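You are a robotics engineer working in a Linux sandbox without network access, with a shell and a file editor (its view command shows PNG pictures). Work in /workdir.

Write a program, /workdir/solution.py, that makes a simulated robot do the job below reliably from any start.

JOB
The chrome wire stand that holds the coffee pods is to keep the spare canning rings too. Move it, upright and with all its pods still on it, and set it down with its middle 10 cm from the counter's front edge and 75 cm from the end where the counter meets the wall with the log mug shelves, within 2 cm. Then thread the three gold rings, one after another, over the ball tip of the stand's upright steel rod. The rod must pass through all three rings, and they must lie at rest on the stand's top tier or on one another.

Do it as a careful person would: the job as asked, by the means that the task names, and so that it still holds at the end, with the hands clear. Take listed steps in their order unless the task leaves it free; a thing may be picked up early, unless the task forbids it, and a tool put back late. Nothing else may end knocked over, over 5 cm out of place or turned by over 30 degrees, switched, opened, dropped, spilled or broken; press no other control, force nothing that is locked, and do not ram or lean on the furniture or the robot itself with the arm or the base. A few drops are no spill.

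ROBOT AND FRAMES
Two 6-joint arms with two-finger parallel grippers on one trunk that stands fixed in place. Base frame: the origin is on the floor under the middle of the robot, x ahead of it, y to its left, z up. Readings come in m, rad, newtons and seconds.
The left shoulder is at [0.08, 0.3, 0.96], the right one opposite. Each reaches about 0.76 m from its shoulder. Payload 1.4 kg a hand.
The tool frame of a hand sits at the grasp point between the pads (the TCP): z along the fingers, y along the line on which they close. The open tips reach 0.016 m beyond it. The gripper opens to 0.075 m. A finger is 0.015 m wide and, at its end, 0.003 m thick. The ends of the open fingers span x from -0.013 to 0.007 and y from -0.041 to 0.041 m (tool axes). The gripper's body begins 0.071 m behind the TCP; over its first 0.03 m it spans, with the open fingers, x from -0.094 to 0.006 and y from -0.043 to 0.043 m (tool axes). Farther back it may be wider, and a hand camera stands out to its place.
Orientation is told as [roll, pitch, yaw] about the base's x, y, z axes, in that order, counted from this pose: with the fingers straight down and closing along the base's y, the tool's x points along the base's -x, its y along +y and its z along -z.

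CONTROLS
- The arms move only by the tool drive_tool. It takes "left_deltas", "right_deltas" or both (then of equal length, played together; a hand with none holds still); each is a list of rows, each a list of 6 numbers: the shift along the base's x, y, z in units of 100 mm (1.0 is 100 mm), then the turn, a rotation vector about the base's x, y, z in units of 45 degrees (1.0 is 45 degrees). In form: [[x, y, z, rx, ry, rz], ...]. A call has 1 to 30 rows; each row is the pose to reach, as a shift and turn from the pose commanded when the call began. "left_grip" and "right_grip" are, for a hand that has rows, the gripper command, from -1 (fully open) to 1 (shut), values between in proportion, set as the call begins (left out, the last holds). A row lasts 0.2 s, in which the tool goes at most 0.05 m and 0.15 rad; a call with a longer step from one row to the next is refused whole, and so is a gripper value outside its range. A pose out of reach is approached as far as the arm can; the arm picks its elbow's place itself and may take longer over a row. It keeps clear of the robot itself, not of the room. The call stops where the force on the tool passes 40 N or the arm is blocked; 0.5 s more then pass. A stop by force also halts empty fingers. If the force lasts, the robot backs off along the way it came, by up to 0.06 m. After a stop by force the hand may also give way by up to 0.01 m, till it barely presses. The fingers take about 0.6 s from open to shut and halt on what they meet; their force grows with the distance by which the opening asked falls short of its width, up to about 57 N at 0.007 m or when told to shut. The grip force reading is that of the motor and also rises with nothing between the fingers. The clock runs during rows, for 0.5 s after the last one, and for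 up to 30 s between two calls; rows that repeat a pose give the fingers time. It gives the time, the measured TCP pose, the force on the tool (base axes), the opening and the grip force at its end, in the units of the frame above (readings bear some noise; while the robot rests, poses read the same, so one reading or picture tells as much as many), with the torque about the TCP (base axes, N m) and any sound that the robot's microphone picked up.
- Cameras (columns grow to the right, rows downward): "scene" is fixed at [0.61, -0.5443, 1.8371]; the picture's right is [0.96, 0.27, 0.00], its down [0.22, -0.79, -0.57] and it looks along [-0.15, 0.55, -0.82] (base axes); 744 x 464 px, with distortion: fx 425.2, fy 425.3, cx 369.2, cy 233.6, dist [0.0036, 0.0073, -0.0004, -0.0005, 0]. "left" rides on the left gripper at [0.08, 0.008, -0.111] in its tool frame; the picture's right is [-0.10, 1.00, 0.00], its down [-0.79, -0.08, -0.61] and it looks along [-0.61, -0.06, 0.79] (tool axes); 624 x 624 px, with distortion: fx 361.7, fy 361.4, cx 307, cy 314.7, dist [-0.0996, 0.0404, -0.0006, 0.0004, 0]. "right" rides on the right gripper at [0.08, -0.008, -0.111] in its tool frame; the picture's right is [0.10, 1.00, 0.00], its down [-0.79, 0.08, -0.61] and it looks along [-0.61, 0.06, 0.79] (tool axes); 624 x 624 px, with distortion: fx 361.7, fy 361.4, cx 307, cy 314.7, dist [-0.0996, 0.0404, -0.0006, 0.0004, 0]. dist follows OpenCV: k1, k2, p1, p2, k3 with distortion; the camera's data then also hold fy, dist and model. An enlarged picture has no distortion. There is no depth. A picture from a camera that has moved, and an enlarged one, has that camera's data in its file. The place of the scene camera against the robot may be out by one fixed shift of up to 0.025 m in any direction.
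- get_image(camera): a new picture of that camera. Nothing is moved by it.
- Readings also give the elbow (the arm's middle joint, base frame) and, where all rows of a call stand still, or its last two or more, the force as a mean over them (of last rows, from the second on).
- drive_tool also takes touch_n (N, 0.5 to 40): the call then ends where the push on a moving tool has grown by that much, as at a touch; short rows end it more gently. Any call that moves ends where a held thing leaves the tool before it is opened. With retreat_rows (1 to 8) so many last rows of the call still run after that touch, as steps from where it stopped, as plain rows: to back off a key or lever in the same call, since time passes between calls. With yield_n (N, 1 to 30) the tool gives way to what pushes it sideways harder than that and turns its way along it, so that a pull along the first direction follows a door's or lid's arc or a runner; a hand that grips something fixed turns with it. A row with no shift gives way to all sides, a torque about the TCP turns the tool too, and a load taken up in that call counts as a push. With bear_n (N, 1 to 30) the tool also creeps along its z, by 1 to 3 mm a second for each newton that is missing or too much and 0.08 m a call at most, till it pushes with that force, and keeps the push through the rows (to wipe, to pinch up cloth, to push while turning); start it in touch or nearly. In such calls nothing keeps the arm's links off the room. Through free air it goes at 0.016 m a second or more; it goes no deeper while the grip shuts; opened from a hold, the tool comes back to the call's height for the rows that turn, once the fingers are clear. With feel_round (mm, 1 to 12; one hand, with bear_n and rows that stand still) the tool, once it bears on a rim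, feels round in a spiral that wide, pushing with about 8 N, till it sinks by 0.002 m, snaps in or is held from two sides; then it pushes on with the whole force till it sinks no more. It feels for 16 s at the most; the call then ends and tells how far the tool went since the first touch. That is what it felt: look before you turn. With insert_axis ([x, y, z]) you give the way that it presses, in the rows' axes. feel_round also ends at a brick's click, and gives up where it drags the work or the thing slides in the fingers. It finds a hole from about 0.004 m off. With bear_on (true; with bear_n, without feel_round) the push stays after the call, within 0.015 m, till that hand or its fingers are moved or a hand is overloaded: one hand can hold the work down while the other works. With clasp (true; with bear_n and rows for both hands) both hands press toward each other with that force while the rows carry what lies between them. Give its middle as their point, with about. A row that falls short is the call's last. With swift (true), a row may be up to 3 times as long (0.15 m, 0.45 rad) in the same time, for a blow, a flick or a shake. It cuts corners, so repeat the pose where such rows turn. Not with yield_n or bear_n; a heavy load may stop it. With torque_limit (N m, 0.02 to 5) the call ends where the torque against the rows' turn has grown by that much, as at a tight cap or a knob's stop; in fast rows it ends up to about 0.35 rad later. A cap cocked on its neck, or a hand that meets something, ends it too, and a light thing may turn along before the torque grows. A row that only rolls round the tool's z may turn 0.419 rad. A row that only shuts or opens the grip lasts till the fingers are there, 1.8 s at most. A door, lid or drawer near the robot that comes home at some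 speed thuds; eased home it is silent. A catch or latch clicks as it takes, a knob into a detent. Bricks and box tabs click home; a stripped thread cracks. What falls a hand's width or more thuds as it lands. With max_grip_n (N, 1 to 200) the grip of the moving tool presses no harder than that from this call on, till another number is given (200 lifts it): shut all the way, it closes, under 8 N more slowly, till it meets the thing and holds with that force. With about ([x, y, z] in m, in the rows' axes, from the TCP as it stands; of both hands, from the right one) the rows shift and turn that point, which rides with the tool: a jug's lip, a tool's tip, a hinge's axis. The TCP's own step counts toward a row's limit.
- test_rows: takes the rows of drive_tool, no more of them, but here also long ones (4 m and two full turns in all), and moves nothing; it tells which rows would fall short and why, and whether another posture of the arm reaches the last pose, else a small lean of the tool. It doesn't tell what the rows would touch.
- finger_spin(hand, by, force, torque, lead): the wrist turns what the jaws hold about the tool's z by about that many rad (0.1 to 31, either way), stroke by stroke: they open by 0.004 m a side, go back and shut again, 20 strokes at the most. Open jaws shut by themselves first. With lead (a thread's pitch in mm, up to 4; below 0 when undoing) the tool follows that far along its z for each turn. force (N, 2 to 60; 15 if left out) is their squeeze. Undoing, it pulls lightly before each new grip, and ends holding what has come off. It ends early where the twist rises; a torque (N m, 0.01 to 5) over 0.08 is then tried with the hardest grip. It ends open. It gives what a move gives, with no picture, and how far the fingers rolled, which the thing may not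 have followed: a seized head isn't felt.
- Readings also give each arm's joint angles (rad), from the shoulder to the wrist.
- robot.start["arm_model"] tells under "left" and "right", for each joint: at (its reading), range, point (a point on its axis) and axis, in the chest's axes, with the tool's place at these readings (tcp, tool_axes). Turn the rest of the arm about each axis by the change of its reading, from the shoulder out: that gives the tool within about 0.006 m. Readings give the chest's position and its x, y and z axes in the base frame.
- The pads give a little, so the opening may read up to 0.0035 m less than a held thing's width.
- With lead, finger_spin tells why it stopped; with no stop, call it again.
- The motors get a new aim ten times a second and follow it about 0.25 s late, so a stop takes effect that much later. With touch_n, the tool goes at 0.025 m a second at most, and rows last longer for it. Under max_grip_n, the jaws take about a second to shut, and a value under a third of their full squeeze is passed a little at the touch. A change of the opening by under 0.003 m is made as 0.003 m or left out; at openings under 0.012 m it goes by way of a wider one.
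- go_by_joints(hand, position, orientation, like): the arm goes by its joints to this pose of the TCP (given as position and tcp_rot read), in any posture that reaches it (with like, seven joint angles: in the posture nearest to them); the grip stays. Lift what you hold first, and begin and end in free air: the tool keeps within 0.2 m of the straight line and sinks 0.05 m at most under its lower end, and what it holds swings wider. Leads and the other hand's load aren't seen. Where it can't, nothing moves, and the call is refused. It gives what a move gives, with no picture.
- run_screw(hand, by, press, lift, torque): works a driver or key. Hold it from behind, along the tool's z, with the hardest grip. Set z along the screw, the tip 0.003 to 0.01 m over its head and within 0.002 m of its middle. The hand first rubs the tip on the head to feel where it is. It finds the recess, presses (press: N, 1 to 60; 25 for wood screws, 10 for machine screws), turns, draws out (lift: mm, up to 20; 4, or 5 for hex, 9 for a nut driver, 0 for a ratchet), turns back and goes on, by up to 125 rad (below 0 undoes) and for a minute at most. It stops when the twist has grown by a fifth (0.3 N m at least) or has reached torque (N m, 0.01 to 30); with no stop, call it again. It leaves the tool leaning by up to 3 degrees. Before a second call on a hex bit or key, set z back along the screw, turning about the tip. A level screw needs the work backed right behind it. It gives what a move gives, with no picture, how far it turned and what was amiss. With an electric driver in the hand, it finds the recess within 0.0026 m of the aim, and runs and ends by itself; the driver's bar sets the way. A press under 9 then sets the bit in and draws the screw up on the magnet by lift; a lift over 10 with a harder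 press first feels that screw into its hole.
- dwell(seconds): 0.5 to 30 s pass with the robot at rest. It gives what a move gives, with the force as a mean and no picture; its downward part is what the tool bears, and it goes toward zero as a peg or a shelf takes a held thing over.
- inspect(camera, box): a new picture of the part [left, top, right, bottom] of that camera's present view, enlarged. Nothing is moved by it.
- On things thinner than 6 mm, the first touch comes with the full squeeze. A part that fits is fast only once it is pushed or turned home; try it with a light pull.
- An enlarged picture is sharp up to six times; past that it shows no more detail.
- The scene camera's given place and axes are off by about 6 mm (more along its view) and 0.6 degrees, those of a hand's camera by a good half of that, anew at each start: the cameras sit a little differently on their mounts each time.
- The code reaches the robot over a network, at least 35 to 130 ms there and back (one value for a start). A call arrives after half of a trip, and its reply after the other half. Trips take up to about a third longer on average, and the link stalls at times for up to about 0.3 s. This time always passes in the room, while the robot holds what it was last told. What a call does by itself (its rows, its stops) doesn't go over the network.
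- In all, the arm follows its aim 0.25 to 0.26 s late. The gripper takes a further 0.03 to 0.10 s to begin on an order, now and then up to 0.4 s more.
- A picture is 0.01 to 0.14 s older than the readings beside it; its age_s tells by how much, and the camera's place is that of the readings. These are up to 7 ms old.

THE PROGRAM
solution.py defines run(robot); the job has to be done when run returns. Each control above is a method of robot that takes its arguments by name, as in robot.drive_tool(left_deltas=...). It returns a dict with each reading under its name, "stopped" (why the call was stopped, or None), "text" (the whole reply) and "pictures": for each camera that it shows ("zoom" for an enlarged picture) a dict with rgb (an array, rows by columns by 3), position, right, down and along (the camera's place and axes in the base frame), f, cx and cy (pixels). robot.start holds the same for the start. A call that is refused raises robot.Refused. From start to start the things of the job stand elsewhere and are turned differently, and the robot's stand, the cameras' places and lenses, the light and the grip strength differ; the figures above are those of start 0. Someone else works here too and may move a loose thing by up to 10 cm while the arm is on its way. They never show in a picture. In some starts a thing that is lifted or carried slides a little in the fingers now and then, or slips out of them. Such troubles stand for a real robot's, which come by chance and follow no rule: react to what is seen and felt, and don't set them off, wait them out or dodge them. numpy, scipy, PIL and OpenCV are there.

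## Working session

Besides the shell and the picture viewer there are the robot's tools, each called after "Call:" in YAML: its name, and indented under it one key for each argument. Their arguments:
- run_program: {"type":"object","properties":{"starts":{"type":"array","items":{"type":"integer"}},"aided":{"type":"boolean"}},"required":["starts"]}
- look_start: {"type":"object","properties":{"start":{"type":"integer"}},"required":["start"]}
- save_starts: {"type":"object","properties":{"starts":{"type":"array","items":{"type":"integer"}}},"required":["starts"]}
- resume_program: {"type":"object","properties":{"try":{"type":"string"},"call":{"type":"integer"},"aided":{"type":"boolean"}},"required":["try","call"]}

Start 0 reads:
time_s: 0.0
left_position: [0.3978, 0.3025, 0.8857]
left_tcp_rot: [0.007, -0.003, -0.004]
left_contact_force: [0.3, -1.6, 0.1]
left_torque: [0.01, 0.02, -0.03]
left_finger_gap: 0.0749
left_grasp_force: 0.2
left_joint angles: [-0.003, 0.466, 0.0, 1.625, 1.047, 1.578, -0.005]
left_elbow: [0.199, 0.2999, 1.196]
right_position: [0.3991, -0.2973, 0.8844]
right_tcp_rot: [0.007, -0.008, 0.011]
right_contact_force: [0.4, -0.1, 0.1]
right_torque: [0.02, -0.01, 0.04]
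right_finger_gap: 0.0749
right_grasp_force: 0.1
right_joint angles: [0.005, 0.468, 0.0, 1.627, 1.038, 1.564, -0.005]
right_elbow: [0.1993, -0.2989, 1.1959]
chest position: [-0.0001, 0.0, 0.9602]
chest axes: [[1.0, 0.0, 0.0], [0.0, 1.0, 0.0], [0.0, 0.0, 1.0]]
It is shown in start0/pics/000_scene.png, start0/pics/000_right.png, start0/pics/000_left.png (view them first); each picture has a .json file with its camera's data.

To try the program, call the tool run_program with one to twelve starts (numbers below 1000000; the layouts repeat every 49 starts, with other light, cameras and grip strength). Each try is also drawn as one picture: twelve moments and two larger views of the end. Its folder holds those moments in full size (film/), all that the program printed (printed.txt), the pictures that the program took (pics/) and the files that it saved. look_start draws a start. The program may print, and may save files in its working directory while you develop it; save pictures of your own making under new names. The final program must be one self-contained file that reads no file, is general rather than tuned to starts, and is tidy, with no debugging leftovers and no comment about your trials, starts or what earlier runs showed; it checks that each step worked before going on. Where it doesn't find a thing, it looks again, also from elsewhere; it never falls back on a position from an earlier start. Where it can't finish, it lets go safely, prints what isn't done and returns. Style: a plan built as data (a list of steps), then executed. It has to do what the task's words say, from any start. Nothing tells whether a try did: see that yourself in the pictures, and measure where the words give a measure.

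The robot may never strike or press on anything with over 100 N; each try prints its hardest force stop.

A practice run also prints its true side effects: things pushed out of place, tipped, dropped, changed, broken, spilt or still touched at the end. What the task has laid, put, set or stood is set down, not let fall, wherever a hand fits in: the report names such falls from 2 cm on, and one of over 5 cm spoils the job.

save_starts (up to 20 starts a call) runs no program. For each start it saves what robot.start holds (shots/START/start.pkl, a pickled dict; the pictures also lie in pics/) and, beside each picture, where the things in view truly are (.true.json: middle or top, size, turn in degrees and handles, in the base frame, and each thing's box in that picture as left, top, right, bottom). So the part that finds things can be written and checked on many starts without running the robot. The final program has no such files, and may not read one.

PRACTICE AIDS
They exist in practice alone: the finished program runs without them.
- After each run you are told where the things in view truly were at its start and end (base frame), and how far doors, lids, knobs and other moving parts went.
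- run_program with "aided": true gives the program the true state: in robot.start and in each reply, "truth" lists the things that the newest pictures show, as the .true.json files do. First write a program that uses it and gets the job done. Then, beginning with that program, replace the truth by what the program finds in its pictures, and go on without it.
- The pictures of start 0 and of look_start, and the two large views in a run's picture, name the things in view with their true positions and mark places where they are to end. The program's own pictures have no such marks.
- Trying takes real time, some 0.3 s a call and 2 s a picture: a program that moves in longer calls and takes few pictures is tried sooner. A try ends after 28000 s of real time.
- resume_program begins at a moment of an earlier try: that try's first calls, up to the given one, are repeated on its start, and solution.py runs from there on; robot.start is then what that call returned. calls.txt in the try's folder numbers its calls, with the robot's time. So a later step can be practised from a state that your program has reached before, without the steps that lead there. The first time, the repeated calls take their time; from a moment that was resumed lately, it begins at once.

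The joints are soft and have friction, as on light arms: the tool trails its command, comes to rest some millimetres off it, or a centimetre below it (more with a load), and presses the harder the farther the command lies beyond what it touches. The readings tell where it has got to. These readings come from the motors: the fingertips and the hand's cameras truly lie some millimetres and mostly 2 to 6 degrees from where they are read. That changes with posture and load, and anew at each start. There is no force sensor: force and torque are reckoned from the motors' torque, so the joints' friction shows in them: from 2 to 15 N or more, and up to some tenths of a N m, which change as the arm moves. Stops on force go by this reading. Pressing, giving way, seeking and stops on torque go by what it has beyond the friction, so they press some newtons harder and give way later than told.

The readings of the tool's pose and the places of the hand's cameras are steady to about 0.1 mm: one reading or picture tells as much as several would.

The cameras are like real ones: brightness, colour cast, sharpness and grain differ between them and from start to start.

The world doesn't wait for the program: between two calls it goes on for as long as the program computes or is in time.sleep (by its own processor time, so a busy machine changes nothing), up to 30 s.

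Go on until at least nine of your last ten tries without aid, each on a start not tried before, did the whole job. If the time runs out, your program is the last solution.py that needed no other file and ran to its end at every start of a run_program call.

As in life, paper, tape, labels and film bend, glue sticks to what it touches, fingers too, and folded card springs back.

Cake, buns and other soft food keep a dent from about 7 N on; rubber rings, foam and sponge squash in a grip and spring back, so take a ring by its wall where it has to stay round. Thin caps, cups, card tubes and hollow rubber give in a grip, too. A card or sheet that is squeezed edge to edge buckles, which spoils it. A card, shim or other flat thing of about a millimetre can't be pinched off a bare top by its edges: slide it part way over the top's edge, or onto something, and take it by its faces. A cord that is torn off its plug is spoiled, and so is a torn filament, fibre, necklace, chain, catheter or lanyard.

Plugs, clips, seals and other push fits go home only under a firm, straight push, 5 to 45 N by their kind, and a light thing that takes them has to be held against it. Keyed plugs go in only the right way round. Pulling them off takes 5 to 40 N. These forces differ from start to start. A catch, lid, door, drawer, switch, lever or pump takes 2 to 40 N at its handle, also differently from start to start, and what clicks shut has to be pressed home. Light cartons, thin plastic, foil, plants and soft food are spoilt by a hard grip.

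```bash
cd /workdir; ls -laR . | head -50; cat start0/pics/*.json; nproc; free -g; python3 -c "import cv2, numpy, scipy; print(cv2.__version__, numpy.__version__, scipy.__version__)"
```

```text
.:
total 16
drwxr-xr-x  4 agent agent 4096 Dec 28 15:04 .
drwxr-xr-x 22 root  root  4096 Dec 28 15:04 ..
drwxr-xr-x  2 agent agent 4096 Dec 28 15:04 pics
drwxr-xr-x  3 agent agent 4096 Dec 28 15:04 start0

./pics:
total 8
drwxr-xr-x 2 agent agent 4096 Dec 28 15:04 .
drwxr-xr-x 4 agent agent 4096 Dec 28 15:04 ..

./start0:
total 12
drwxr-xr-x 3 agent agent 4096 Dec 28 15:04 .
drwxr-xr-x 4 agent agent 4096 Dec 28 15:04 ..
drwxr-xr-x 2 agent agent 4096 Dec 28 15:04 pics

./start0/pics:
total 1528
drwxr-xr-x 2 agent agent   4096 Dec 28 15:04 .
drwxr-xr-x 3 agent agent   4096 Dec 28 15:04 ..
-rw-r--r-- 1 agent agent    272 Jan  1  1970 000_left.json
-rw-r--r-- 1 agent agent 430400 Jan  1  1970 000_left.png
-rw-r--r-- 1 agent agent    275 Jan  1  1970 000_right.json
-rw-r--r-- 1 agent agent 556738 Jan  1  1970 000_right.png
-rw-r--r-- 1 agent agent    273 Jan  1  1970 000_scene.json
-rw-r--r-- 1 agent agent 551255 Jan  1  1970 000_scene.png
{"position": [0.317, 0.3099, 0.9967], "right": [0.1, 0.995, 0.0081], "down": [0.7847, -0.0839, 0.6141], "along": [0.6117, -0.055, -0.7892], "f": 361.7, "cx": 307.0, "cy": 314.7, "fy": 361.4, "dist": [-0.0996, 0.0404, -0.0006, 0.0004, 0], "model": "radial", "age_s": 0.039}{"position": [0.318, -0.3081, 0.9942], "right": [-0.1091, 0.994, 0.007], "down": [0.7805, 0.0813, 0.6198], "along": [0.6155, 0.0732, -0.7847], "f": 361.7, "cx": 307.0, "cy": 314.7, "fy": 361.4, "dist": [-0.0996, 0.0404, -0.0006, 0.0004, 0], "model": "radial", "age_s": 0.023}{"position": [0.61, -0.5443, 1.8371], "right": [0.964, 0.266, 0.0], "down": [0.2194, -0.7949, -0.5657], "along":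 [-0.1505, 0.5454, -0.8246], "f": 425.2, "cx": 369.2, "cy": 233.6, "fy": 425.3, "dist": [0.0036, 0.0073, -0.0004, -0.0005, 0], "model": "radial", "age_s": 0.104}2
               total        used        free      shared  buff/cache   available
Mem:               3           0           3           0           0           3
Swap:              0           0           0
4.12.0 2.3.5 1.16.1
```

View /workdir/start0/pics/000_scene.png

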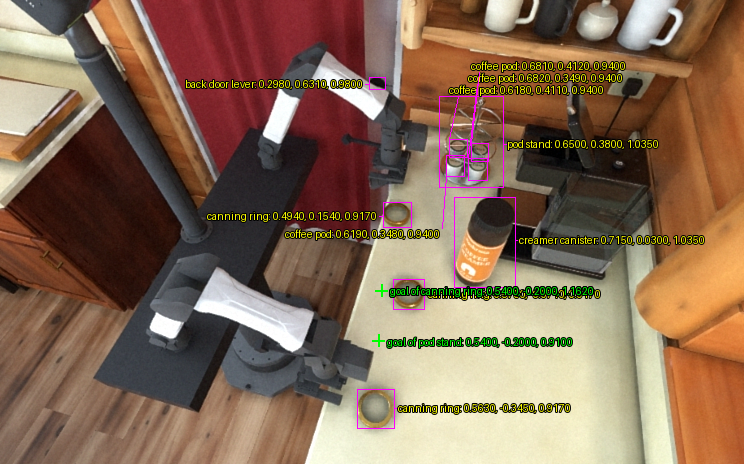

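View /workdir/start0/pics/000_right.png

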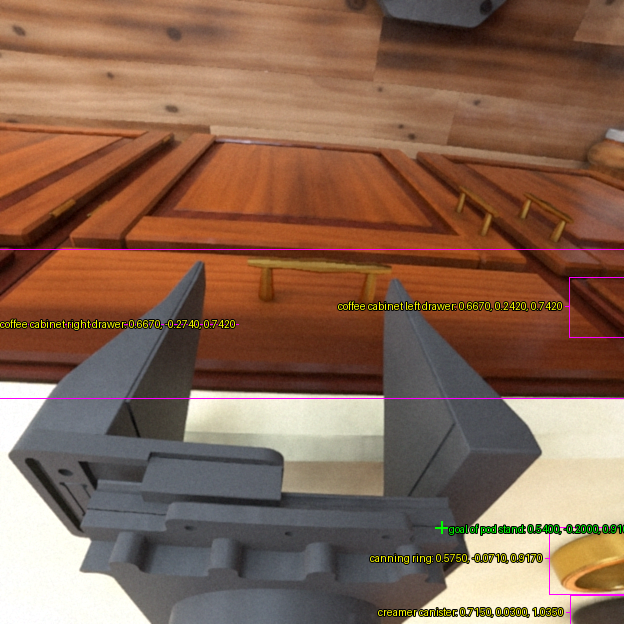

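View /workdir/start0/pics/000_left.png

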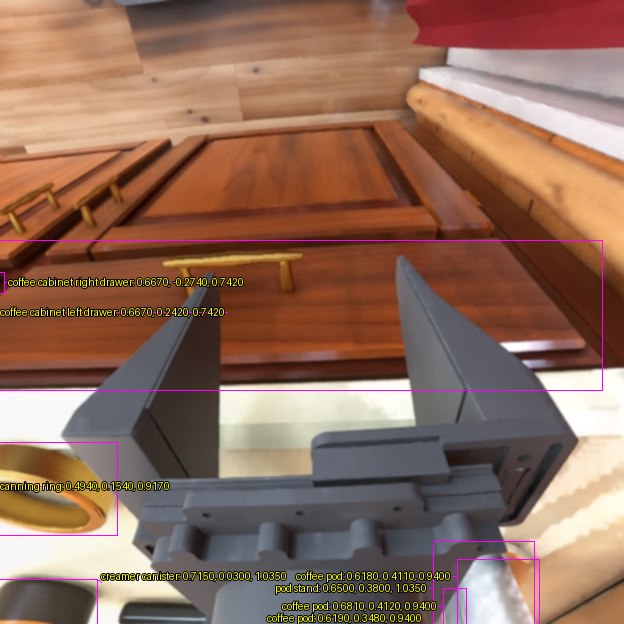

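Call:
save_starts:
  starts: [0,1,2,3,4,5,6,7,8,9,10,11,12,13,14,15,16,17,18,19]

```text
shots/0: start.pkl, pics/000_scene.true.json, pics/000_right.true.json, pics/000_left.true.json
shots/1: start.pkl, pics/000_scene.true.json, pics/000_right.true.json, pics/000_left.true.json
shots/2: start.pkl, pics/000_scene.true.json, pics/000_right.true.json, pics/000_left.true.json
shots/3: start.pkl, pics/000_scene.true.json, pics/000_right.true.json, pics/000_left.true.json
shots/4: start.pkl, pics/000_scene.true.json, pics/000_right.true.json, pics/000_left.true.json
shots/5: start.pkl, pics/000_scene.true.json, pics/000_right.true.json, pics/000_left.true.json
shots/6: start.pkl, pics/000_scene.true.json, pics/000_right.true.json, pics/000_left.true.json
shots/7: start.pkl, pics/000_scene.true.json, pics/000_right.true.json, pics/000_left.true.json
shots/8: start.pkl, pics/000_scene.true.json, pics/000_right.true.json, pics/000_left.true.json
shots/9: start.pkl, pics/000_scene.true.json, pics/000_right.true.json, pics/000_left.true.json
shots/10: start.pkl, pics/000_scene.true.json, pics/000_right.true.json, pics/000_left.true.json
shots/11: start.pkl, pics/000_scene.true.json, pics/000_right.true.json, pics/000_left.true.json
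shots/12: start.pkl, pics/000_scene.true.json, pics/000_right.true.json, pics/000_left.true.json
shots/13: start.pkl, pics/000_scene.true.json, pics/000_right.true.json, pics/000_left.true.json
shots/14: start.pkl, pics/000_scene.true.json, pics/000_right.true.json, pics/000_left.true.json
shots/15: start.pkl, pics/000_scene.true.json, pics/000_right.true.json, pics/000_left.true.json
shots/16: start.pkl, pics/000_scene.true.json, pics/000_right.true.json, pics/000_left.true.json
shots/17: start.pkl, pics/000_scene.true.json, pics/000_right.true.json, pics/000_left.true.json
shots/18: start.pkl, pics/000_scene.true.json, pics/000_right.true.json, pics/000_left.true.json
shots/19: start.pkl, pics/000_scene.true.json, pics/000_right.true.json, pics/000_left.true.json
```

```bash
cd /workdir; ls -R shots | head -40
```

```text
shots:
0
1
10
11
12
13
14
15
16
17
18
19
2
3
4
5
6
7
8
9

shots/0:
pics
start.pkl

shots/0/pics:
000_left.json
000_left.png
000_left.true.json
000_right.json
000_right.png
000_right.true.json
000_scene.json
000_scene.png
000_scene.true.json

shots/1:
pics
start.pkl
```

```bash
cd /workdir; cat shots/0/pics/000_scene.true.json; echo; cat shots/0/pics/000_left.true.json; echo; python3 -c "
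import pickle
d=pickle.load(open('shots/0/start.pkl','rb'))
for k,v in d.items():
    if k=='pictures':
        for c,p in v.items(): print(c,{a:(b if a!='rgb' else b.shape) for a,b in p.items()})
    else: print(k,':',v)
"
```

```text
{"time_s": 0.0, "things": [{"name": "pod stand", "centre": [0.65, 0.38, 1.035], "size": [0.15, 0.15, 0.251], "yaw": 0.0, "tilt": 0, "foot_top_z": [0.91, 1.161], "box": [439, 96, 503, 187]}, {"name": "canning ring", "centre": [0.494, 0.154, 0.917], "size": [0.074, 0.074, 0.015], "yaw": 71.0, "tilt": 0, "foot_top_z": [0.91, 0.925], "box": [383, 202, 411, 227]}, {"name": "canning ring", "centre": [0.575, -0.071, 0.917], "size": [0.074, 0.074, 0.015], "yaw": 80.0, "tilt": 0, "foot_top_z": [0.91, 0.925], "box": [393, 279, 424, 309]}, {"name": "canning ring", "centre": [0.563, -0.345, 0.917], "size": [0.074, 0.074, 0.015], "yaw": -78.0, "tilt": 0, "foot_top_z": [0.91, 0.925], "box": [357, 389, 394, 428]}, {"name": "coffee pod", "centre": [0.619, 0.348, 0.94], "size": [0.051, 0.051, 0.044], "yaw": 0.0, "tilt": 0, "foot_top_z": [0.918, 0.962], "box": [446, 155, 464, 176]}, {"name": "coffee pod", "centre": [0.618, 0.411, 0.94], "size": [0.051, 0.051, 0.044], "yaw": 0.0, "tilt": 0, "foot_top_z": [0.918, 0.962], "box": [449, 139, 467, 157]}, {"name": "coffee pod", "centre": [0.682, 0.349, 0.94], "size": [0.051, 0.051, 0.044], "yaw": 0.0, "tilt": 0, "foot_top_z": [0.918, 0.962], "box": [468, 158, 487, 180]}, {"name": "coffee cabinet right drawer", "centre": [0.667, -0.274, 0.742], "handles": [[0.445, -0.274, 0.767]], "moves": "slides", "axis": [-1.0, 0.0, 0.0], "now": 0.0, "shut_open": [0.0, 0.384]}, {"name": "coffee pod", "centre": [0.681, 0.412, 0.94], "size": [0.051, 0.051, 0.044], "yaw": 0.0, "tilt": 0, "foot_top_z": [0.918, 0.962], "box": [471,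 143, 488, 161]}, {"name": "coffee cabinet left drawer", "centre": [0.667, 0.242, 0.742], "handles": [[0.445, 0.242, 0.767]], "moves": "slides", "axis": [-1.0, 0.0, 0.0], "now": 0.0, "shut_open": [0.0, 0.384]}, {"name": "back door lever", "centre": [0.298, 0.631, 0.98], "handles": [[0.259, 0.568, 0.98], [0.259, 0.694, 0.98]], "moves": "turns", "axis": [0.0, -1.0, 0.0], "pivot": [0.324, 0.61, 0.98], "now": -0.0, "shut_open": [0.0, 45.0], "box": [369, 77, 385, 89]}, {"name": "creamer canister", "centre": [0.715, 0.03, 1.035], "size": [0.086, 0.086, 0.25], "yaw": -25.0, "tilt": 0, "foot_top_z": [0.91, 1.16], "box": [454, 197, 515, 287]}]}
{"time_s": 0.0, "things": [{"name": "pod stand", "centre": [0.65, 0.38, 1.035], "size": [0.15, 0.15, 0.251], "yaw": 0.0, "tilt": 0, "foot_top_z": [0.91, 1.161], "box": [433, 541, 534, 632]}, {"name": "canning ring", "centre": [0.494, 0.154, 0.917], "size": [0.074, 0.074, 0.015], "yaw": 71.0, "tilt": 0, "foot_top_z": [0.91, 0.925], "box": [-11, 442, 117, 535]}, {"name": "canning ring", "centre": [0.575, -0.071, 0.917], "size": [0.074, 0.074, 0.015], "yaw": 80.0, "tilt": 0, "foot_top_z": [0.91, 0.925]}, {"name": "canning ring", "centre": [0.563, -0.345, 0.917], "size": [0.074, 0.074, 0.015], "yaw": -78.0, "tilt": 0, "foot_top_z": [0.91, 0.925]}, {"name": "coffee pod", "centre": [0.619, 0.348, 0.94], "size": [0.051, 0.051, 0.044], "yaw": 0.0, "tilt": 0, "foot_top_z": [0.918, 0.962], "box": [428, 624, 434, 632]}, {"name": "coffee pod", "centre": [0.618, 0.411, 0.94], "size": [0.051, 0.051, 0.044], "yaw": 0.0, "tilt": 0, "foot_top_z": [0.918, 0.962], "box": [457, 559, 539, 632]}, {"name": "coffee pod", "centre": [0.682, 0.349, 0.94], "size": [0.051, 0.051, 0.044], "yaw": 0.0, "tilt": 0, "foot_top_z": [0.918, 0.962]}, {"name": "coffee cabinet right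 drawer", "centre": [0.667, -0.274, 0.742], "handles": [[0.445, -0.274, 0.767]], "moves": "slides", "axis": [-1.0, 0.0, 0.0], "now": 0.0, "shut_open": [0.0, 0.384], "box": [-12, 272, 4, 293]}, {"name": "coffee pod", "centre": [0.681, 0.412, 0.94], "size": [0.051, 0.051, 0.044], "yaw": 0.0, "tilt": 0, "foot_top_z": [0.918, 0.962], "box": [443, 588, 466, 632]}, {"name": "coffee cabinet left drawer", "centre": [0.667, 0.242, 0.742], "handles": [[0.445, 0.242, 0.767]], "moves": "slides", "axis": [-1.0, 0.0, 0.0], "now": 0.0, "shut_open": [0.0, 0.384], "box": [-12, 240, 602, 390]}, {"name": "back door lever", "centre": [0.298, 0.631, 0.98], "handles": [[0.259, 0.568, 0.98], [0.259, 0.694, 0.98]], "moves": "turns", "axis": [0.0, -1.0, 0.0], "pivot": [0.324, 0.61, 0.98], "now": -0.0, "shut_open": [0.0, 45.0]}, {"name": "creamer canister", "centre": [0.715, 0.03, 1.035], "size": [0.086, 0.086, 0.25], "yaw": -25.0, "tilt": 0, "foot_top_z": [0.91, 1.16], "box": [-13, 579, 97, 635]}]}
stopped : None
text : time_s: 0.0
left_position: [0.3978, 0.3025, 0.8857]
left_tcp_rot: [0.007, -0.003, -0.004]
left_contact_force: [0.3, -1.6, 0.1]
left_torque: [0.01, 0.02, -0.03]
left_finger_gap: 0.0749
left_grasp_force: 0.2
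left_joint angles: [-0.003, 0.466, 0.0, 1.625, 1.047, 1.578, -0.005]
left_elbow: [0.199, 0.2999, 1.196]
right_position: [0.3991, -0.2973, 0.8844]
right_tcp_rot: [0.007, -0.008, 0.011]
right_contact_force: [0.4, -0.1, 0.1]
right_torque: [0.02, -0.01, 0.04]
right_finger_gap: 0.0749
right_grasp_force: 0.1
right_joint angles: [0.005, 0.468, 0.0, 1.627, 1.038, 1.564, -0.005]
right_elbow: [0.1993, -0.2989, 1.1959]
chest position: [-0.0001, 0.0, 0.9602]
chest axes: [[1.0, 0.0, 0.0], [0.0, 1.0, 0.0], [0.0, 0.0, 1.0]]
time_s : 0.0
left_position : [0.3978, 0.3025, 0.8857]
left_tcp_rot : [0.007, -0.003, -0.004]
left_contact_force : [0.3, -1.6, 0.1]
left_torque : [0.01, 0.02, -0.03]
left_finger_gap : 0.0749
left_grasp_force : 0.2
left_joint angles : [-0.003, 0.466, 0.0, 1.625, 1.047, 1.578, -0.005]
left_elbow : [0.199, 0.2999, 1.196]
right_position : [0.3991, -0.2973, 0.8844]
right_tcp_rot : [0.007, -0.008, 0.011]
right_contact_force : [0.4, -0.1, 0.1]
right_torque : [0.02, -0.01, 0.04]
right_finger_gap : 0.0749
right_grasp_force : 0.1
right_joint angles : [0.005, 0.468, 0.0, 1.627, 1.038, 1.564, -0.005]
right_elbow : [0.1993, -0.2989, 1.1959]
chest position : [-0.0001, 0.0, 0.9602]
chest axes : [[1.0, 0.0, 0.0], [0.0, 1.0, 0.0], [0.0, 0.0, 1.0]]
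scene {'position': array([ 0.61  , -0.5443,  1.8371]), 'right': array([0.964, 0.266, 0.   ]), 'down': array([ 0.2194, -0.7949, -0.5657]), 'along': array([-0.1505,  0.5454, -0.8246]), 'f': 425.2, 'cx': 369.2, 'cy': 233.6, 'fy': 425.3, 'dist': array([ 0.0036,  0.0073, -0.0004, -0.0005,  0.    ]), 'model': 'radial', 'age_s': 0.104, 'rgb': (464, 744, 3)}
right {'position': array([ 0.318 , -0.3081,  0.9942]), 'right': array([-0.1091,  0.994 ,  0.007 ]), 'down': array([0.7805, 0.0813, 0.6198]), 'along': array([ 0.6155,  0.0732, -0.7847]), 'f': 361.7, 'cx': 307.0, 'cy': 314.7, 'fy': 361.4, 'dist': array([-0.0996,  0.0404, -0.0006,  0.0004,  0.    ]), 'model': 'radial', 'age_s': 0.023, 'rgb': (624, 624, 3)}
left {'position': array([0.317 , 0.3099, 0.9967]), 'right': array([0.1   , 0.995 , 0.0081]), 'down': array([ 0.7847, -0.0839,  0.6141]), 'along': array([ 0.6117, -0.055 , -0.7892]), 'f': 361.7, 'cx': 307.0, 'cy': 314.7, 'fy': 361.4, 'dist': array([-0.0996,  0.0404, -0.0006,  0.0004,  0.    ]), 'model': 'radial', 'age_s': 0.039, 'rgb': (624, 624, 3)}
arm_model : {'left': {'at': [-0.00262, 0.46565, 0.0, 1.62543, 1.04772, 1.5783, -0.00593], 'range': [[-2.58309, 3.01942], [-1.53589, 2.05949], [0.0, 0.0], [0.03491, 3.05433], [-1.53589, 1.53589], [0.03491, 3.10669], [-2.05949, 2.05949]], 'point': [[0.06, 0.3, -0.0409], [0.08, 0.3, 0.0], [0.08, 0.3, 0.0], [0.1985, 0.3003, 0.2359], [0.4409, 0.301, 0.1661], [0.4807, 0.3011, 0.0923], [0.4413, 0.3013, 0.0569]], 'axis': [[0.0, 0.0, -1.0], [-0.0027, 1.0, 0.0], [0.0, 0.0, 0.0], [-0.0027, 1.0, 0.0], [-0.0027, 1.0, 0.0], [1.0, 0.0027, 0.0028], [-0.0028, -0.0075, 1.0]], 'slides': [False, False, False, False, False, False, False], 'tcp': [0.3976, 0.3024, -0.0743], 'tool_axes': [[-1.0, 0.0033, -0.0028], [0.0033, 1.0, 0.0075], [0.0028, 0.0075, -1.0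]]}, 'right': {'at': [0.00541, 0.46757, 0.0, 1.627, 1.03865, 1.56312, -0.00576], 'range': [[-2.58309, 3.01942], [-1.53589, 2.05949], [0.0, 0.0], [0.03491, 3.05433], [-1.53589, 1.53589], [0.03491, 3.10669], [-2.05949, 2.05949]], 'point': [[0.06, -0.3, -0.0409], [0.08, -0.2999, 0.0], [0.08, -0.2999, 0.0], [0.199, -0.2992, 0.2357], [0.4411, -0.2979, 0.1651], [0.4813, -0.2977, 0.0914], [0.442, -0.2977, 0.0558]], 'axis': [[0.0, 0.0, 1.0], [-0.0053, 1.0, 0.0], [0.0, 0.0, 0.0], [-0.0053, 1.0, 0.0], [-0.0053, 1.0, 0.0], [-1.0, -0.0053, -0.0083], [0.0082, 0.0076, -0.9999]], 'slides': [False, False, False, False, False, False, False], 'tcp': [0.3991, -0.2972, -0.0756], 'tool_axes': [[-0.9999, -0.0111, -0.0083], [-0.0112, 0.9999, 0.0075], [0.0082, 0.0076, -0.9999]]}}
```

```bash
cd /workdir; python3 -c "
import json
for s in range(20):
    t=json.load(open(f'shots/{s}/pics/000_scene.true.json'))
    c=json.load(open(f'shots/{s}/pics/000_scene.json'))
    print(s,c['position'],c['along'],c['f'])
    T=t if isinstance(t,list) else t.get('things',t)
    for o in T:
        print('    ',{k:v for k,v in o.items() if k not in('box',)})
" | head -120
```

```text
0 [0.61, -0.5443, 1.8371] [-0.1505, 0.5454, -0.8246] 425.2
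     {'name': 'pod stand', 'centre': [0.65, 0.38, 1.035], 'size': [0.15, 0.15, 0.251], 'yaw': 0.0, 'tilt': 0, 'foot_top_z': [0.91, 1.161]}
     {'name': 'canning ring', 'centre': [0.494, 0.154, 0.917], 'size': [0.074, 0.074, 0.015], 'yaw': 71.0, 'tilt': 0, 'foot_top_z': [0.91, 0.925]}
     {'name': 'canning ring', 'centre': [0.575, -0.071, 0.917], 'size': [0.074, 0.074, 0.015], 'yaw': 80.0, 'tilt': 0, 'foot_top_z': [0.91, 0.925]}
     {'name': 'canning ring', 'centre': [0.563, -0.345, 0.917], 'size': [0.074, 0.074, 0.015], 'yaw': -78.0, 'tilt': 0, 'foot_top_z': [0.91, 0.925]}
     {'name': 'coffee pod', 'centre': [0.619, 0.348, 0.94], 'size': [0.051, 0.051, 0.044], 'yaw': 0.0, 'tilt': 0, 'foot_top_z': [0.918, 0.962]}
     {'name': 'coffee pod', 'centre': [0.618, 0.411, 0.94], 'size': [0.051, 0.051, 0.044], 'yaw': 0.0, 'tilt': 0, 'foot_top_z': [0.918, 0.962]}
     {'name': 'coffee pod', 'centre': [0.682, 0.349, 0.94], 'size': [0.051, 0.051, 0.044], 'yaw': 0.0, 'tilt': 0, 'foot_top_z': [0.918, 0.962]}
     {'name': 'coffee cabinet right drawer', 'centre': [0.667, -0.274, 0.742], 'handles': [[0.445, -0.274, 0.767]], 'moves': 'slides', 'axis': [-1.0, 0.0, 0.0], 'now': 0.0, 'shut_open': [0.0, 0.384]}
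     {'name': 'coffee pod', 'centre': [0.681, 0.412, 0.94], 'size': [0.051, 0.051, 0.044], 'yaw': 0.0, 'tilt': 0, 'foot_top_z': [0.918, 0.962]}
     {'name': 'coffee cabinet left drawer', 'centre': [0.667, 0.242, 0.742], 'handles': [[0.445, 0.242, 0.767]], 'moves': 'slides', 'axis': [-1.0, 0.0, 0.0], 'now': 0.0, 'shut_open': [0.0, 0.384]}
     {'name': 'back door lever', 'centre': [0.298, 0.631, 0.98], 'handles': [[0.259, 0.568, 0.98], [0.259, 0.694, 0.98]], 'moves': 'turns', 'axis': [0.0, -1.0, 0.0], 'pivot': [0.324, 0.61, 0.98], 'now': -0.0, 'shut_open': [0.0, 45.0]}
     {'name': 'creamer canister', 'centre': [0.715, 0.03, 1.035], 'size': [0.086, 0.086, 0.25], 'yaw': -25.0, 'tilt': 0, 'foot_top_z': [0.91, 1.16]}
1 [1.0408, -0.5025, 1.5653] [-0.5608, 0.602, -0.5685] 488.5
     {'name': 'pod stand', 'centre': [0.653, 0.334, 1.035], 'size': [0.15, 0.15, 0.251], 'yaw': 94.0, 'tilt': 0, 'foot_top_z': [0.91, 1.161]}
     {'name': 'canning ring', 'centre': [0.502, 0.201, 0.917], 'size': [0.074, 0.074, 0.015], 'yaw': 43.0, 'tilt': 0, 'foot_top_z': [0.91, 0.925]}
     {'name': 'canning ring', 'centre': [0.562, 0.034, 0.917], 'size': [0.074, 0.074, 0.015], 'yaw': -24.0, 'tilt': 0, 'foot_top_z': [0.91, 0.925]}
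     {'name': 'canning ring', 'centre': [0.61, -0.302, 0.917], 'size': [0.074, 0.074, 0.015], 'yaw': -162.0, 'tilt': 0, 'foot_top_z': [0.91, 0.925]}
     {'name': 'coffee pod', 'centre': [0.619, 0.363, 0.94], 'size': [0.051, 0.051, 0.044], 'yaw': 94.0, 'tilt': 0, 'foot_top_z': [0.918, 0.962]}
     {'name': 'coffee pod', 'centre': [0.687, 0.305, 0.94], 'size': [0.051, 0.051, 0.044], 'yaw': 94.0, 'tilt': 0, 'foot_top_z': [0.918, 0.962]}
     {'name': 'coffee pod', 'centre': [0.682, 0.368, 0.94], 'size': [0.051, 0.051, 0.044], 'yaw': 94.0, 'tilt': 0, 'foot_top_z': [0.918, 0.962]}
     {'name': 'coffee cabinet left drawer', 'centre': [0.667, 0.292, 0.742], 'handles': [[0.445, 0.292, 0.767]], 'moves': 'slides', 'axis': [-1.0, 0.0, 0.0], 'now': 0.0, 'shut_open': [0.0, 0.384]}
     {'name': 'coffee cabinet right drawer', 'centre': [0.667, -0.224, 0.742], 'handles': [[0.445, -0.224, 0.767]], 'moves': 'slides', 'axis': [-1.0, 0.0, 0.0], 'now': 0.0, 'shut_open': [0.0, 0.384]}
     {'name': 'back door lever', 'centre': [0.298, 0.681, 0.98], 'handles': [[0.259, 0.618, 0.98], [0.259, 0.744, 0.98]], 'moves': 'turns', 'axis': [0.0, -1.0, 0.0], 'pivot': [0.324, 0.66, 0.98], 'now': -0.0, 'shut_open': [0.0, 45.0]}
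     {'name': 'creamer canister', 'centre': [0.715, 0.08, 1.035], 'size': [0.086, 0.086, 0.25], 'yaw': -25.0, 'tilt': 0, 'foot_top_z': [0.91, 1.16]}
2 [0.4654, -0.8023, 1.6968] [-0.0177, 0.7108, -0.7032] 409.9
     {'name': 'pod stand', 'centre': [0.638, 0.305, 1.035], 'size': [0.15, 0.15, 0.251], 'yaw': 94.0, 'tilt': 0, 'foot_top_z': [0.91, 1.161]}
     {'name': 'canning ring', 'centre': [0.531, 0.133, 0.917], 'size': [0.074, 0.074, 0.015], 'yaw': 158.0, 'tilt': 0, 'foot_top_z': [0.91, 0.925]}
     {'name': 'canning ring', 'centre': [0.601, 0.017, 0.917], 'size': [0.074, 0.074, 0.015], 'yaw': 168.0, 'tilt': 0, 'foot_top_z': [0.91, 0.925]}
     {'name': 'canning ring', 'centre': [0.587, -0.454, 0.917], 'size': [0.074, 0.074, 0.015], 'yaw': -52.0, 'tilt': 0, 'foot_top_z': [0.91, 0.925]}
     {'name': 'coffee pod', 'centre': [0.604, 0.334, 0.94], 'size': [0.051, 0.051, 0.044], 'yaw': 94.0, 'tilt': 0, 'foot_top_z': [0.918, 0.962]}
     {'name': 'coffee pod', 'centre': [0.609, 0.271, 0.94], 'size': [0.051, 0.051, 0.044], 'yaw': 94.0, 'tilt': 0, 'foot_top_z': [0.918, 0.962]}
     {'name': 'coffee pod', 'centre': [0.667, 0.339, 0.94], 'size': [0.051, 0.051, 0.044], 'yaw': 94.0, 'tilt': 0, 'foot_top_z': [0.918, 0.962]}
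     {'name': 'coffee pod', 'centre': [0.672, 0.276, 0.94], 'size': [0.051, 0.051, 0.044], 'yaw': 94.0, 'tilt': 0, 'foot_top_z': [0.918, 0.962]}
     {'name': 'coffee cabinet right drawer', 'centre': [0.667, -0.274, 0.742], 'handles': [[0.445, -0.274, 0.767]], 'moves': 'slides', 'axis': [-1.0, 0.0, 0.0], 'now': 0.0, 'shut_open': [0.0, 0.384]}
     {'name': 'coffee cabinet left drawer', 'centre': [0.667, 0.242, 0.742], 'handles': [[0.445, 0.242, 0.767]], 'moves': 'slides', 'axis': [-1.0, 0.0, 0.0], 'now': 0.0, 'shut_open': [0.0, 0.384]}
     {'name': 'back door lever', 'centre': [0.298, 0.631, 0.98], 'handles': [[0.259, 0.568, 0.98], [0.259, 0.694, 0.98]], 'moves': 'turns', 'axis': [0.0, -1.0, 0.0], 'pivot': [0.324, 0.61, 0.98], 'now': -0.0, 'shut_open': [0.0, 45.0]}
     {'name': 'creamer canister', 'centre': [0.715, 0.03, 1.035], 'size': [0.086, 0.086, 0.25], 'yaw': -25.0, 'tilt': 0, 'foot_top_z': [0.91, 1.16]}
3 [0.4106, -0.5555, 1.7955] [0.1815, 0.6277, -0.757] 420.0
     {'name': 'pod stand', 'centre': [0.69, 0.477, 1.035], 'size': [0.15, 0.15, 0.251], 'yaw': 83.0, 'tilt': 0, 'foot_top_z': [0.91, 1.161]}
     {'name': 'canning ring', 'centre': [0.614, 0.258, 0.917], 'size': [0.074, 0.074, 0.015], 'yaw': 111.0, 'tilt': 0, 'foot_top_z': [0.91, 0.925]}
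     {'name': 'canning ring', 'centre': [0.646, 0.029, 0.917], 'size': [0.074, 0.074, 0.015], 'yaw': 154.0, 'tilt': 0, 'foot_top_z': [0.91, 0.925]}
     {'name': 'canning ring', 'centre': [0.693, -0.302, 0.917], 'size': [0.074, 0.074, 0.015], 'yaw': 165.0, 'tilt': 0, 'foot_top_z': [0.91, 0.925]}
     {'name': 'coffee pod', 'centre': [0.655, 0.449, 0.94], 'size': [0.051, 0.051, 0.044], 'yaw': 83.0, 'tilt': 0, 'foot_top_z': [0.918, 0.962]}
     {'name': 'coffee pod', 'centre': [0.662, 0.512, 0.94], 'size': [0.051, 0.051, 0.044], 'yaw': 83.0, 'tilt': 0, 'foot_top_z': [0.918, 0.962]}
     {'name': 'coffee cabinet left drawer', 'centre': [0.717, 0.292, 0.742], 'handles': [[0.495, 0.292, 0.767]], 'moves': 'slides', 'axis': [-1.0, 0.0, 0.0], 'now': 0.0, 'shut_open': [0.0, 0.384]}
     {'name': 'coffee pod', 'centre': [0.718, 0.442, 0.94], 'size': [0.051, 0.051, 0.044], 'yaw': 83.0, 'tilt': 0, 'foot_top_z': [0.918, 0.962]}
     {'name': 'coffee cabinet right drawer', 'centre': [0.717, -0.224, 0.742], 'handles': [[0.495, -0.224, 0.767]], 'moves': 'slides', 'axis': [-1.0, 0.0, 0.0], 'now': 0.0, 'shut_open': [0.0, 0.384]}
     {'name': 'coffee pod', 'centre': [0.725, 0.505, 0.94], 'size': [0.051, 0.051, 0.044], 'yaw': 83.0, 'tilt': 0, 'foot_top_z': [0.918, 0.962]}
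     {'name': 'back door lever', 'centre': [0.348, 0.681, 0.98], 'handles': [[0.309, 0.618, 0.98], [0.309, 0.744, 0.98]], 'moves': 'turns', 'axis': [0.0, -1.0, 0.0], 'pivot': [0.374, 0.66, 0.98], 'now': -0.0, 'shut_open': [0.0, 45.0]}
4 [0.4916, -0.5763, 1.8681] [-0.0401, 0.5558, -0.8303] 389.4
     {'name': 'pod stand', 'centre': [0.657, 0.41, 1.035], 'size': [0.15, 0.15, 0.251], 'yaw': 92.0, 'tilt': 0, 'foot_top_z': [0.91, 1.161]}
     {'name': 'canning ring', 'centre': [0.555, 0.123, 0.917], 'size': [0.074, 0.074, 0.015], 'yaw': 152.0, 'tilt': 0, 'foot_top_z': [0.91, 0.925]}
     {'name': 'canning ring', 'centre': [0.547, -0.049, 0.917], 'size': [0.074, 0.074, 0.015], 'yaw': -87.0, 'tilt': 0, 'foot_top_z': [0.91, 0.925]}
     {'name': 'canning ring', 'centre': [0.628, -0.381, 0.917], 'size': [0.074, 0.074, 0.015], 'yaw': -149.0, 'tilt': 0, 'foot_top_z': [0.91, 0.925]}
     {'name': 'coffee pod', 'centre': [0.627, 0.376, 0.94], 'size': [0.051, 0.051, 0.044], 'yaw': 92.0, 'tilt': 0, 'foot_top_z': [0.918, 0.962]}
     {'name': 'coffee pod', 'centre': [0.623, 0.44, 0.94], 'size': [0.051, 0.051, 0.044], 'yaw': 92.0, 'tilt': 0, 'foot_top_z': [0.918, 0.962]}
     {'name': 'coffee cabinet right drawer', 'centre': [0.667, -0.274, 0.742], 'handles': [[0.445, -0.274, 0.767]], 'moves': 'slides', 'axis': [-1.0, 0.0, 0.0], 'now': 0.0, 'shut_open': [0.0, 0.384]}
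     {'name': 'coffee pod', 'centre': [0.691, 0.38, 0.94], 'size': [0.051, 0.051, 0.044], 'yaw': 92.0, 'tilt': 0, 'foot_top_z': [0.918, 0.962]}
     {'name': 'coffee cabinet left drawer', 'centre': [0.667, 0.242, 0.742], 'handles': [[0.445, 0.242, 0.767]], 'moves': 'slides', 'axis': [-1.0, 0.0, 0.0], 'now': 0.0, 'shut_open': [0.0, 0.384]}
     {'name': 'coffee pod', 'centre': [0.687, 0.444, 0.94], 'size': [0.051, 0.051, 0.044], 'yaw': 92.0, 'tilt': 0, 'foot_top_z': [0.918, 0.962]}
     {'name': 'back door lever', 'centre': [0.298, 0.631, 0.98], 'handles': [[0.259, 0.568, 0.98], [0.259, 0.694, 0.98]], 'moves': 'turns', 'axis': [0.0, -1.0, 0.0], 'pivot': [0.324, 0.61, 0.98], 'now': -0.0, 'shut_open': [0.0, 45.0]}
     {'name': 'creamer canister', 'centre': [0.715, 0.03, 1.035], 'size': [0.086, 0.086, 0.25], 'yaw': -25.0, 'tilt': 0, 'foot_top_z': [0.91, 1.16]}
5 [0.9092, -0.67, 2.1853] [-0.2852, 0.469, -0.8359] 549.4
     {'name': 'pod stand', 'centre': [0.598, 0.379, 1.035], 'size': [0.15, 0.15, 0.251], 'yaw': -84.0, 'tilt': 0, 'foot_top_z': [0.91, 1.161]}
     {'name': 'canning ring', 'centre': [0.57, 0.077, 0.917], 'size': [0.074, 0.074, 0.015], 'yaw': -175.0, 'tilt': 0, 'foot_top_z': [0.91, 0.925]}
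     {'name': 'canning ring', 'centre': [0.523, -0.052, 0.917], 'size': [0.074, 0.074, 0.015], 'yaw': 151.0, 'tilt': 0, 'foot_top_z': [0.91, 0.925]}
     {'name': 'canning ring', 'centre': [0.643, -0.426, 0.917], 'size': [0.074, 0.074, 0.015], 'yaw': 170.0, 'tilt': 0, 'foot_top_z': [0.91, 0.925]}
     {'name': 'coffee pod', 'centre': [0.57, 0.344, 0.94], 'size': [0.051, 0.051, 0.044], 'yaw': -84.0, 'tilt': 0, 'foot_top_z': [0.918, 0.962]}
     {'name': 'coffee pod', 'centre': [0.563, 0.407, 0.94], 'size': [0.051, 0.051, 0.044], 'yaw': -84.0, 'tilt': 0, 'foot_top_z': [0.918, 0.962]}
     {'name': 'coffee pod', 'centre': [0.633, 0.351, 0.94], 'size': [0.051, 0.051, 0.044], 'yaw': -84.0, 'tilt': 0, 'foot_top_z': [0.918, 0.962]}
     {'name': 'coffee pod', 'centre': [0.626, 0.414, 0.94], 'size': [0.051, 0.051, 0.044], 'yaw': -84.0, 'tilt': 0, 'foot_top_z': [0.918, 0.962]}
     {'name': 'coffee cabinet right drawer', 'centre': [0.667, -0.274, 0.742], 'handles': [[0.445, -0.274, 0.767]], 'moves': 'slides', 'axis': [-1.0, 0.0, 0.0], 'now': 0.0, 'shut_open': [0.0, 0.384]}
     {'name': 'coffee cabinet left drawer', 'centre': [0.667, 0.242, 0.742], 'handles': [[0.445, 0.242, 0.767]], 'moves': 'slides', 'axis': [-1.0, 0.0, 0.0], 'now': 0.0, 'shut_open': [0.0, 0.384]}
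     {'name': 'back door lever', 'centre': [0.298, 0.631, 0.98], 'handles': [[0.259, 0.568, 0.98], [0.259, 0.694, 0.98]], 'moves': 'turns', 'axis': [0.0, -1.0, 0.0], 'pivot': [0.324, 0.61, 0.98], 'now': -0.0, 'shut_open': [0.0, 45.0]}
     {'name': 'creamer canister', 'centre': [0.715, 0.03, 1.035], 'size': [0.086, 0.086, 0.25], 'yaw': -25.0, 'tilt': 0, 'foot_top_z': [0.91, 1.16]}
6 [0.9699, -0.6133, 1.6346] [-0.4478, 0.6064, -0.6571] 475.2
     {'name': 'pod stand', 'centre': [0.646, 0.345, 1.035], 'size': [0.15, 0.15, 0.251], 'yaw': -2.0, 'tilt': 0, 'foot_top_z': [0.91, 1.161]}
     {'name': 'canning ring', 'centre': [0.591, 0.205, 0.917], 'size': [0.074, 0.074, 0.015], 'yaw': -171.0, 'tilt': 0, 'foot_top_z': [0.91, 0.925]}
     {'name': 'canning ring', 'centre': [0.57, 0.078, 0.917], 'size': [0.074, 0.074, 0.015], 'yaw': 52.0, 'tilt': 0, 'foot_top_z': [0.91, 0.925]}
     {'name': 'canning ring', 'centre': [0.686, -0.349, 0.917], 'size': [0.074, 0.074, 0.015], 'yaw': 124.0, 'tilt': 0, 'foot_top_z': [0.91, 0.925]}
     {'name': 'coffee pod', 'centre': [0.614, 0.314, 0.94], 'size': [0.051, 0.051, 0.044], 'yaw': -2.0, 'tilt': 0, 'foot_top_z': [0.918, 0.962]}
     {'name': 'coffee pod', 'centre': [0.615, 0.377, 0.94], 'size': [0.051, 0.051, 0.044], 'yaw': -2.0, 'tilt': 0, 'foot_top_z': [0.918, 0.962]}
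     {'name': 'coffee cabinet left drawer', 'centre': [0.717, 0.292, 0.742], 'handles': [[0.495, 0.292, 0.767]], 'moves': 'slides', 'axis': [-1.0, 0.0, 0.0], 'now': 0.0, 'shut_open': [0.0, 0.384]}
     {'name': 'coffee cabinet right drawer', 'centre': [0.717, -0.224, 0.742], 'handles': [[0.495, -0.224, 0.767]], 'moves': 'slides', 'axis': [-1.0, 0.0, 0.0], 'now': 0.0, 'shut_open': [0.0, 0.384]}
     {'name': 'back door lever', 'centre': [0.348, 0.681, 0.98], 'handles': [[0.309, 0.618, 0.98], [0.309, 0.744, 0.98]], 'moves': 'turns', 'axis': [0.0, -1.0, 0.0], 'pivot': [0.374, 0.66, 0.98], 'now': -0.0, 'shut_open': [0.0, 45.0]}
7 [0.3369, -0.5136, 1.8285] [0.2467, 0.5778, -0.778] 449.9
     {'name': 'pod stand', 'centre': [0.65, 0.43, 1.035], 'size': [0.15, 0.15, 0.251], 'yaw': 0.0, 'tilt': 0, 'foot_top_z': [0.91, 1.161]}
     {'name': 'canning ring', 'centre': [0.578, 0.125, 0.917], 'size': [0.074, 0.074, 0.015], 'yaw': 47.0, 'tilt': 0, 'foot_top_z': [0.91, 0.925]}
     {'name': 'canning ring', 'centre': [0.512, -0.014, 0.917], 'size': [0.074, 0.074, 0.015], 'yaw': -109.0, 'tilt': 0, 'foot_top_z': [0.91, 0.925]}
     {'name': 'canning ring', 'centre': [0.666, -0.306, 0.917], 'size': [0.074, 0.074, 0.015], 'yaw': -94.0, 'tilt': 0, 'foot_top_z': [0.91, 0.925]}
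     {'name': 'coffee pod', 'centre': [0.619, 0.398, 0.94], 'size': [0.051, 0.051, 0.044], 'yaw': 0.0, 'tilt': 0, 'foot_top_z': [0.918, 0.962]}
     {'name': 'coffee pod', 'centre': [0.618, 0.461, 0.94], 'size': [0.051, 0.051, 0.044], 'yaw': 0.0, 'tilt': 0, 'foot_top_z': [0.918, 0.962]}
     {'name': 'coffee pod', 'centre': [0.682, 0.399, 0.94], 'size': [0.051, 0.051, 0.044], 'yaw': 0.0, 'tilt': 0, 'foot_top_z': [0.918, 0.962]}
     {'name': 'coffee cabinet left drawer', 'centre': [0.667, 0.292, 0.742], 'handles': [[0.445, 0.292, 0.767]], 'moves': 'slides', 'axis': [-1.0, 0.0, 0.0], 'now': 0.0, 'shut_open': [0.0, 0.384]}
     {'name': 'coffee cabinet right drawer', 'centre': [0.667, -0.224, 0.742], 'handles': [[0.445, -0.224, 0.767]], 'moves': 'slides', 'axis': [-1.0, 0.0, 0.0], 'now': 0.0, 'shut_open': [0.0, 0.384]}
     {'name': 'coffee pod', 'centre': [0.681, 0.462, 0.94], 'size': [0.051, 0.051, 0.044], 'yaw': 0.0, 'tilt': 0, 'foot_top_z': [0.918, 0.962]}
     {'name': 'back door lever', 'centre': [0.298, 0.681, 0.98], 'handles': [[0.259, 0.618, 0.98], [0.259, 0.744, 0.98]], 'moves': 'turns', 'axis': [0.0, -1.0, 0.0], 'pivot': [0.324, 0.66, 0.98], 'now': -0.0, 'shut_open': [0.0, 45.0]}
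     {'name': 'creamer canister', 'centre': [0.715, 0.08, 1.035], 'size': [0.086, 0.086, 0.25], 'yaw': -25.0, 'tilt': 0, 'foot_top_z': [0.91, 1.16]}
8 [1.0073, -0.3161, 1.8115] [-0.5093, 0.3559, -0.7835] 563.1
     {'name': 'pod stand', 'centre': [0.653, 0.326, 1.035], 'size': [0.15, 0.15, 0.251], 'yaw': 8.0, 'tilt': 0, 'foot_top_z': [0.91, 1.161]}
     {'name': 'canning ring', 'centre': [0.488, 0.113, 0.917], 'size': [0.074, 0.074, 0.015], 'yaw': 9.0, 'tilt': 0, 'foot_top_z': [0.91, 0.925]}
     {'name': 'canning ring', 'centre': [0.566, -0.05, 0.917], 'size': [0.074, 0.074, 0.015], 'yaw': -146.0, 'tilt': 0, 'foot_top_z': [0.91, 0.925]}
     {'name': 'canning ring', 'centre': [0.568, -0.355, 0.917], 'size': [0.074, 0.074, 0.015], 'yaw': -59.0, 'tilt': 0, 'foot_top_z': [0.91, 0.925]}
     {'name': 'coffee pod', 'centre': [0.617, 0.353, 0.94], 'size': [0.051, 0.051, 0.044], 'yaw': 8.0, 'tilt': 0, 'foot_top_z': [0.918, 0.962]}
     {'name': 'coffee pod', 'centre': [0.626, 0.29, 0.94], 'size': [0.051, 0.051, 0.044], 'yaw': 8.0, 'tilt': 0, 'foot_top_z': [0.918, 0.962]}
     {'name': 'coffee pod', 'centre': [0.68, 0.362, 0.94], 'size': [0.051, 0.051, 0.044], 'yaw': 8.0, 'tilt': 0, 'foot_top_z': [0.918, 0.962]}
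     {'name': 'coffee pod', 'centre': [0.689, 0.299, 0.94], 'size': [0.051, 0.051, 0.044], 'yaw': 8.0, 'tilt': 0, 'foot_top_z': [0.918, 0.962]}
     {'name': 'coffee cabinet right drawer', 'centre': [0.667, -0.274, 0.742], 'handles': [[0.445, -0.274, 0.767]], 'moves': 'slides', 'axis': [-1.0, 0.0, 0.0], 'now': 0.0, 'shut_open': [0.0, 0.384]}
     {'name': 'coffee cabinet left drawer', 'centre': [0.667, 0.242, 0.742], 'handles': [[0.445, 0.242, 0.767]], 'moves': 'slides', 'axis': [-1.0, 0.0, 0.0], 'now': 0.0, 'shut_open': [0.0, 0.384]}
     {'name': 'back door lever', 'centre': [0.298, 0.631, 0.98], 'handles': [[0.259, 0.568, 0.98], [0.259, 0.694, 0.98]], 'moves': 'turns', 'axis': [0.0, -1.0, 0.0], 'pivot': [0.324, 0.61, 0.98], 'now': -0.0, 'shut_open': [0.0, 45.0]}
     {'name': 'creamer canister', 'centre': [0.715, 0.03, 1.035], 'size': [0.086, 0.086, 0.25], 'yaw': -25.0, 'tilt': 0, 'foot_top_z': [0.91, 1.16]}
9 [0.1281, -0.6459, 1.6384] [0.4209, 0.6537, -0.6289] 459.7
     {'name': 'pod stand', 'centre': [0.651, 0.379, 1.035], 'size': [0.15, 0.15, 0.251], 'yaw': -96.0, 'tilt': 0, 'foot_top_z': [0.91, 1.161]}
     {'name': 'canning ring', 'centre': [0.544, 0.115, 0.917], 'size': [0.074, 0.074, 0.015], 'yaw': -99.0, 'tilt': 0, 'foot_top_z': [0.91, 0.925]}
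     {'name': 'canning ring', 'centre': [0.623, -0.021, 0.917], 'size': [0.074, 0.074, 0.015], 'yaw': -178.0, 'tilt': 0, 'foot_top_z': [0.91, 0.925]}
     {'name': 'canning ring', 'centre': [0.551, -0.362, 0.917], 'size': [0.074, 0.074, 0.015], 'yaw': -48.0, 'tilt': 0, 'foot_top_z': [0.91, 0.925]}
     {'name': 'coffee pod', 'centre': [0.617, 0.35, 0.94], 'size': [0.051, 0.051, 0.044], 'yaw': -96.0, 'tilt': 0, 'foot_top_z': [0.918, 0.962]}
     {'name': 'coffee pod', 'centre': [0.622, 0.413, 0.94], 'size': [0.051, 0.051, 0.044], 'yaw': -96.0, 'tilt': 0, 'foot_top_z': [0.918, 0.962]}
     {'name': 'coffee pod', 'centre': [0.68, 0.345, 0.94], 'size': [0.051, 0.051, 0.044], 'yaw': -96.0, 'tilt': 0, 'foot_top_z': [0.918, 0.962]}Traceback (most recent call last):
  File "<string>", line 9, in <module>
    print('    ',{k:v for k,v in o.items() if k not in('box',)})
    ~~~~~^^^^^^^^^^^^^^^^^^^^^^^^^^^^^^^^^^^^^^^^^^^^^^^^^^^^^^^
BrokenPipeError: [Errno 32] Broken pipe
```

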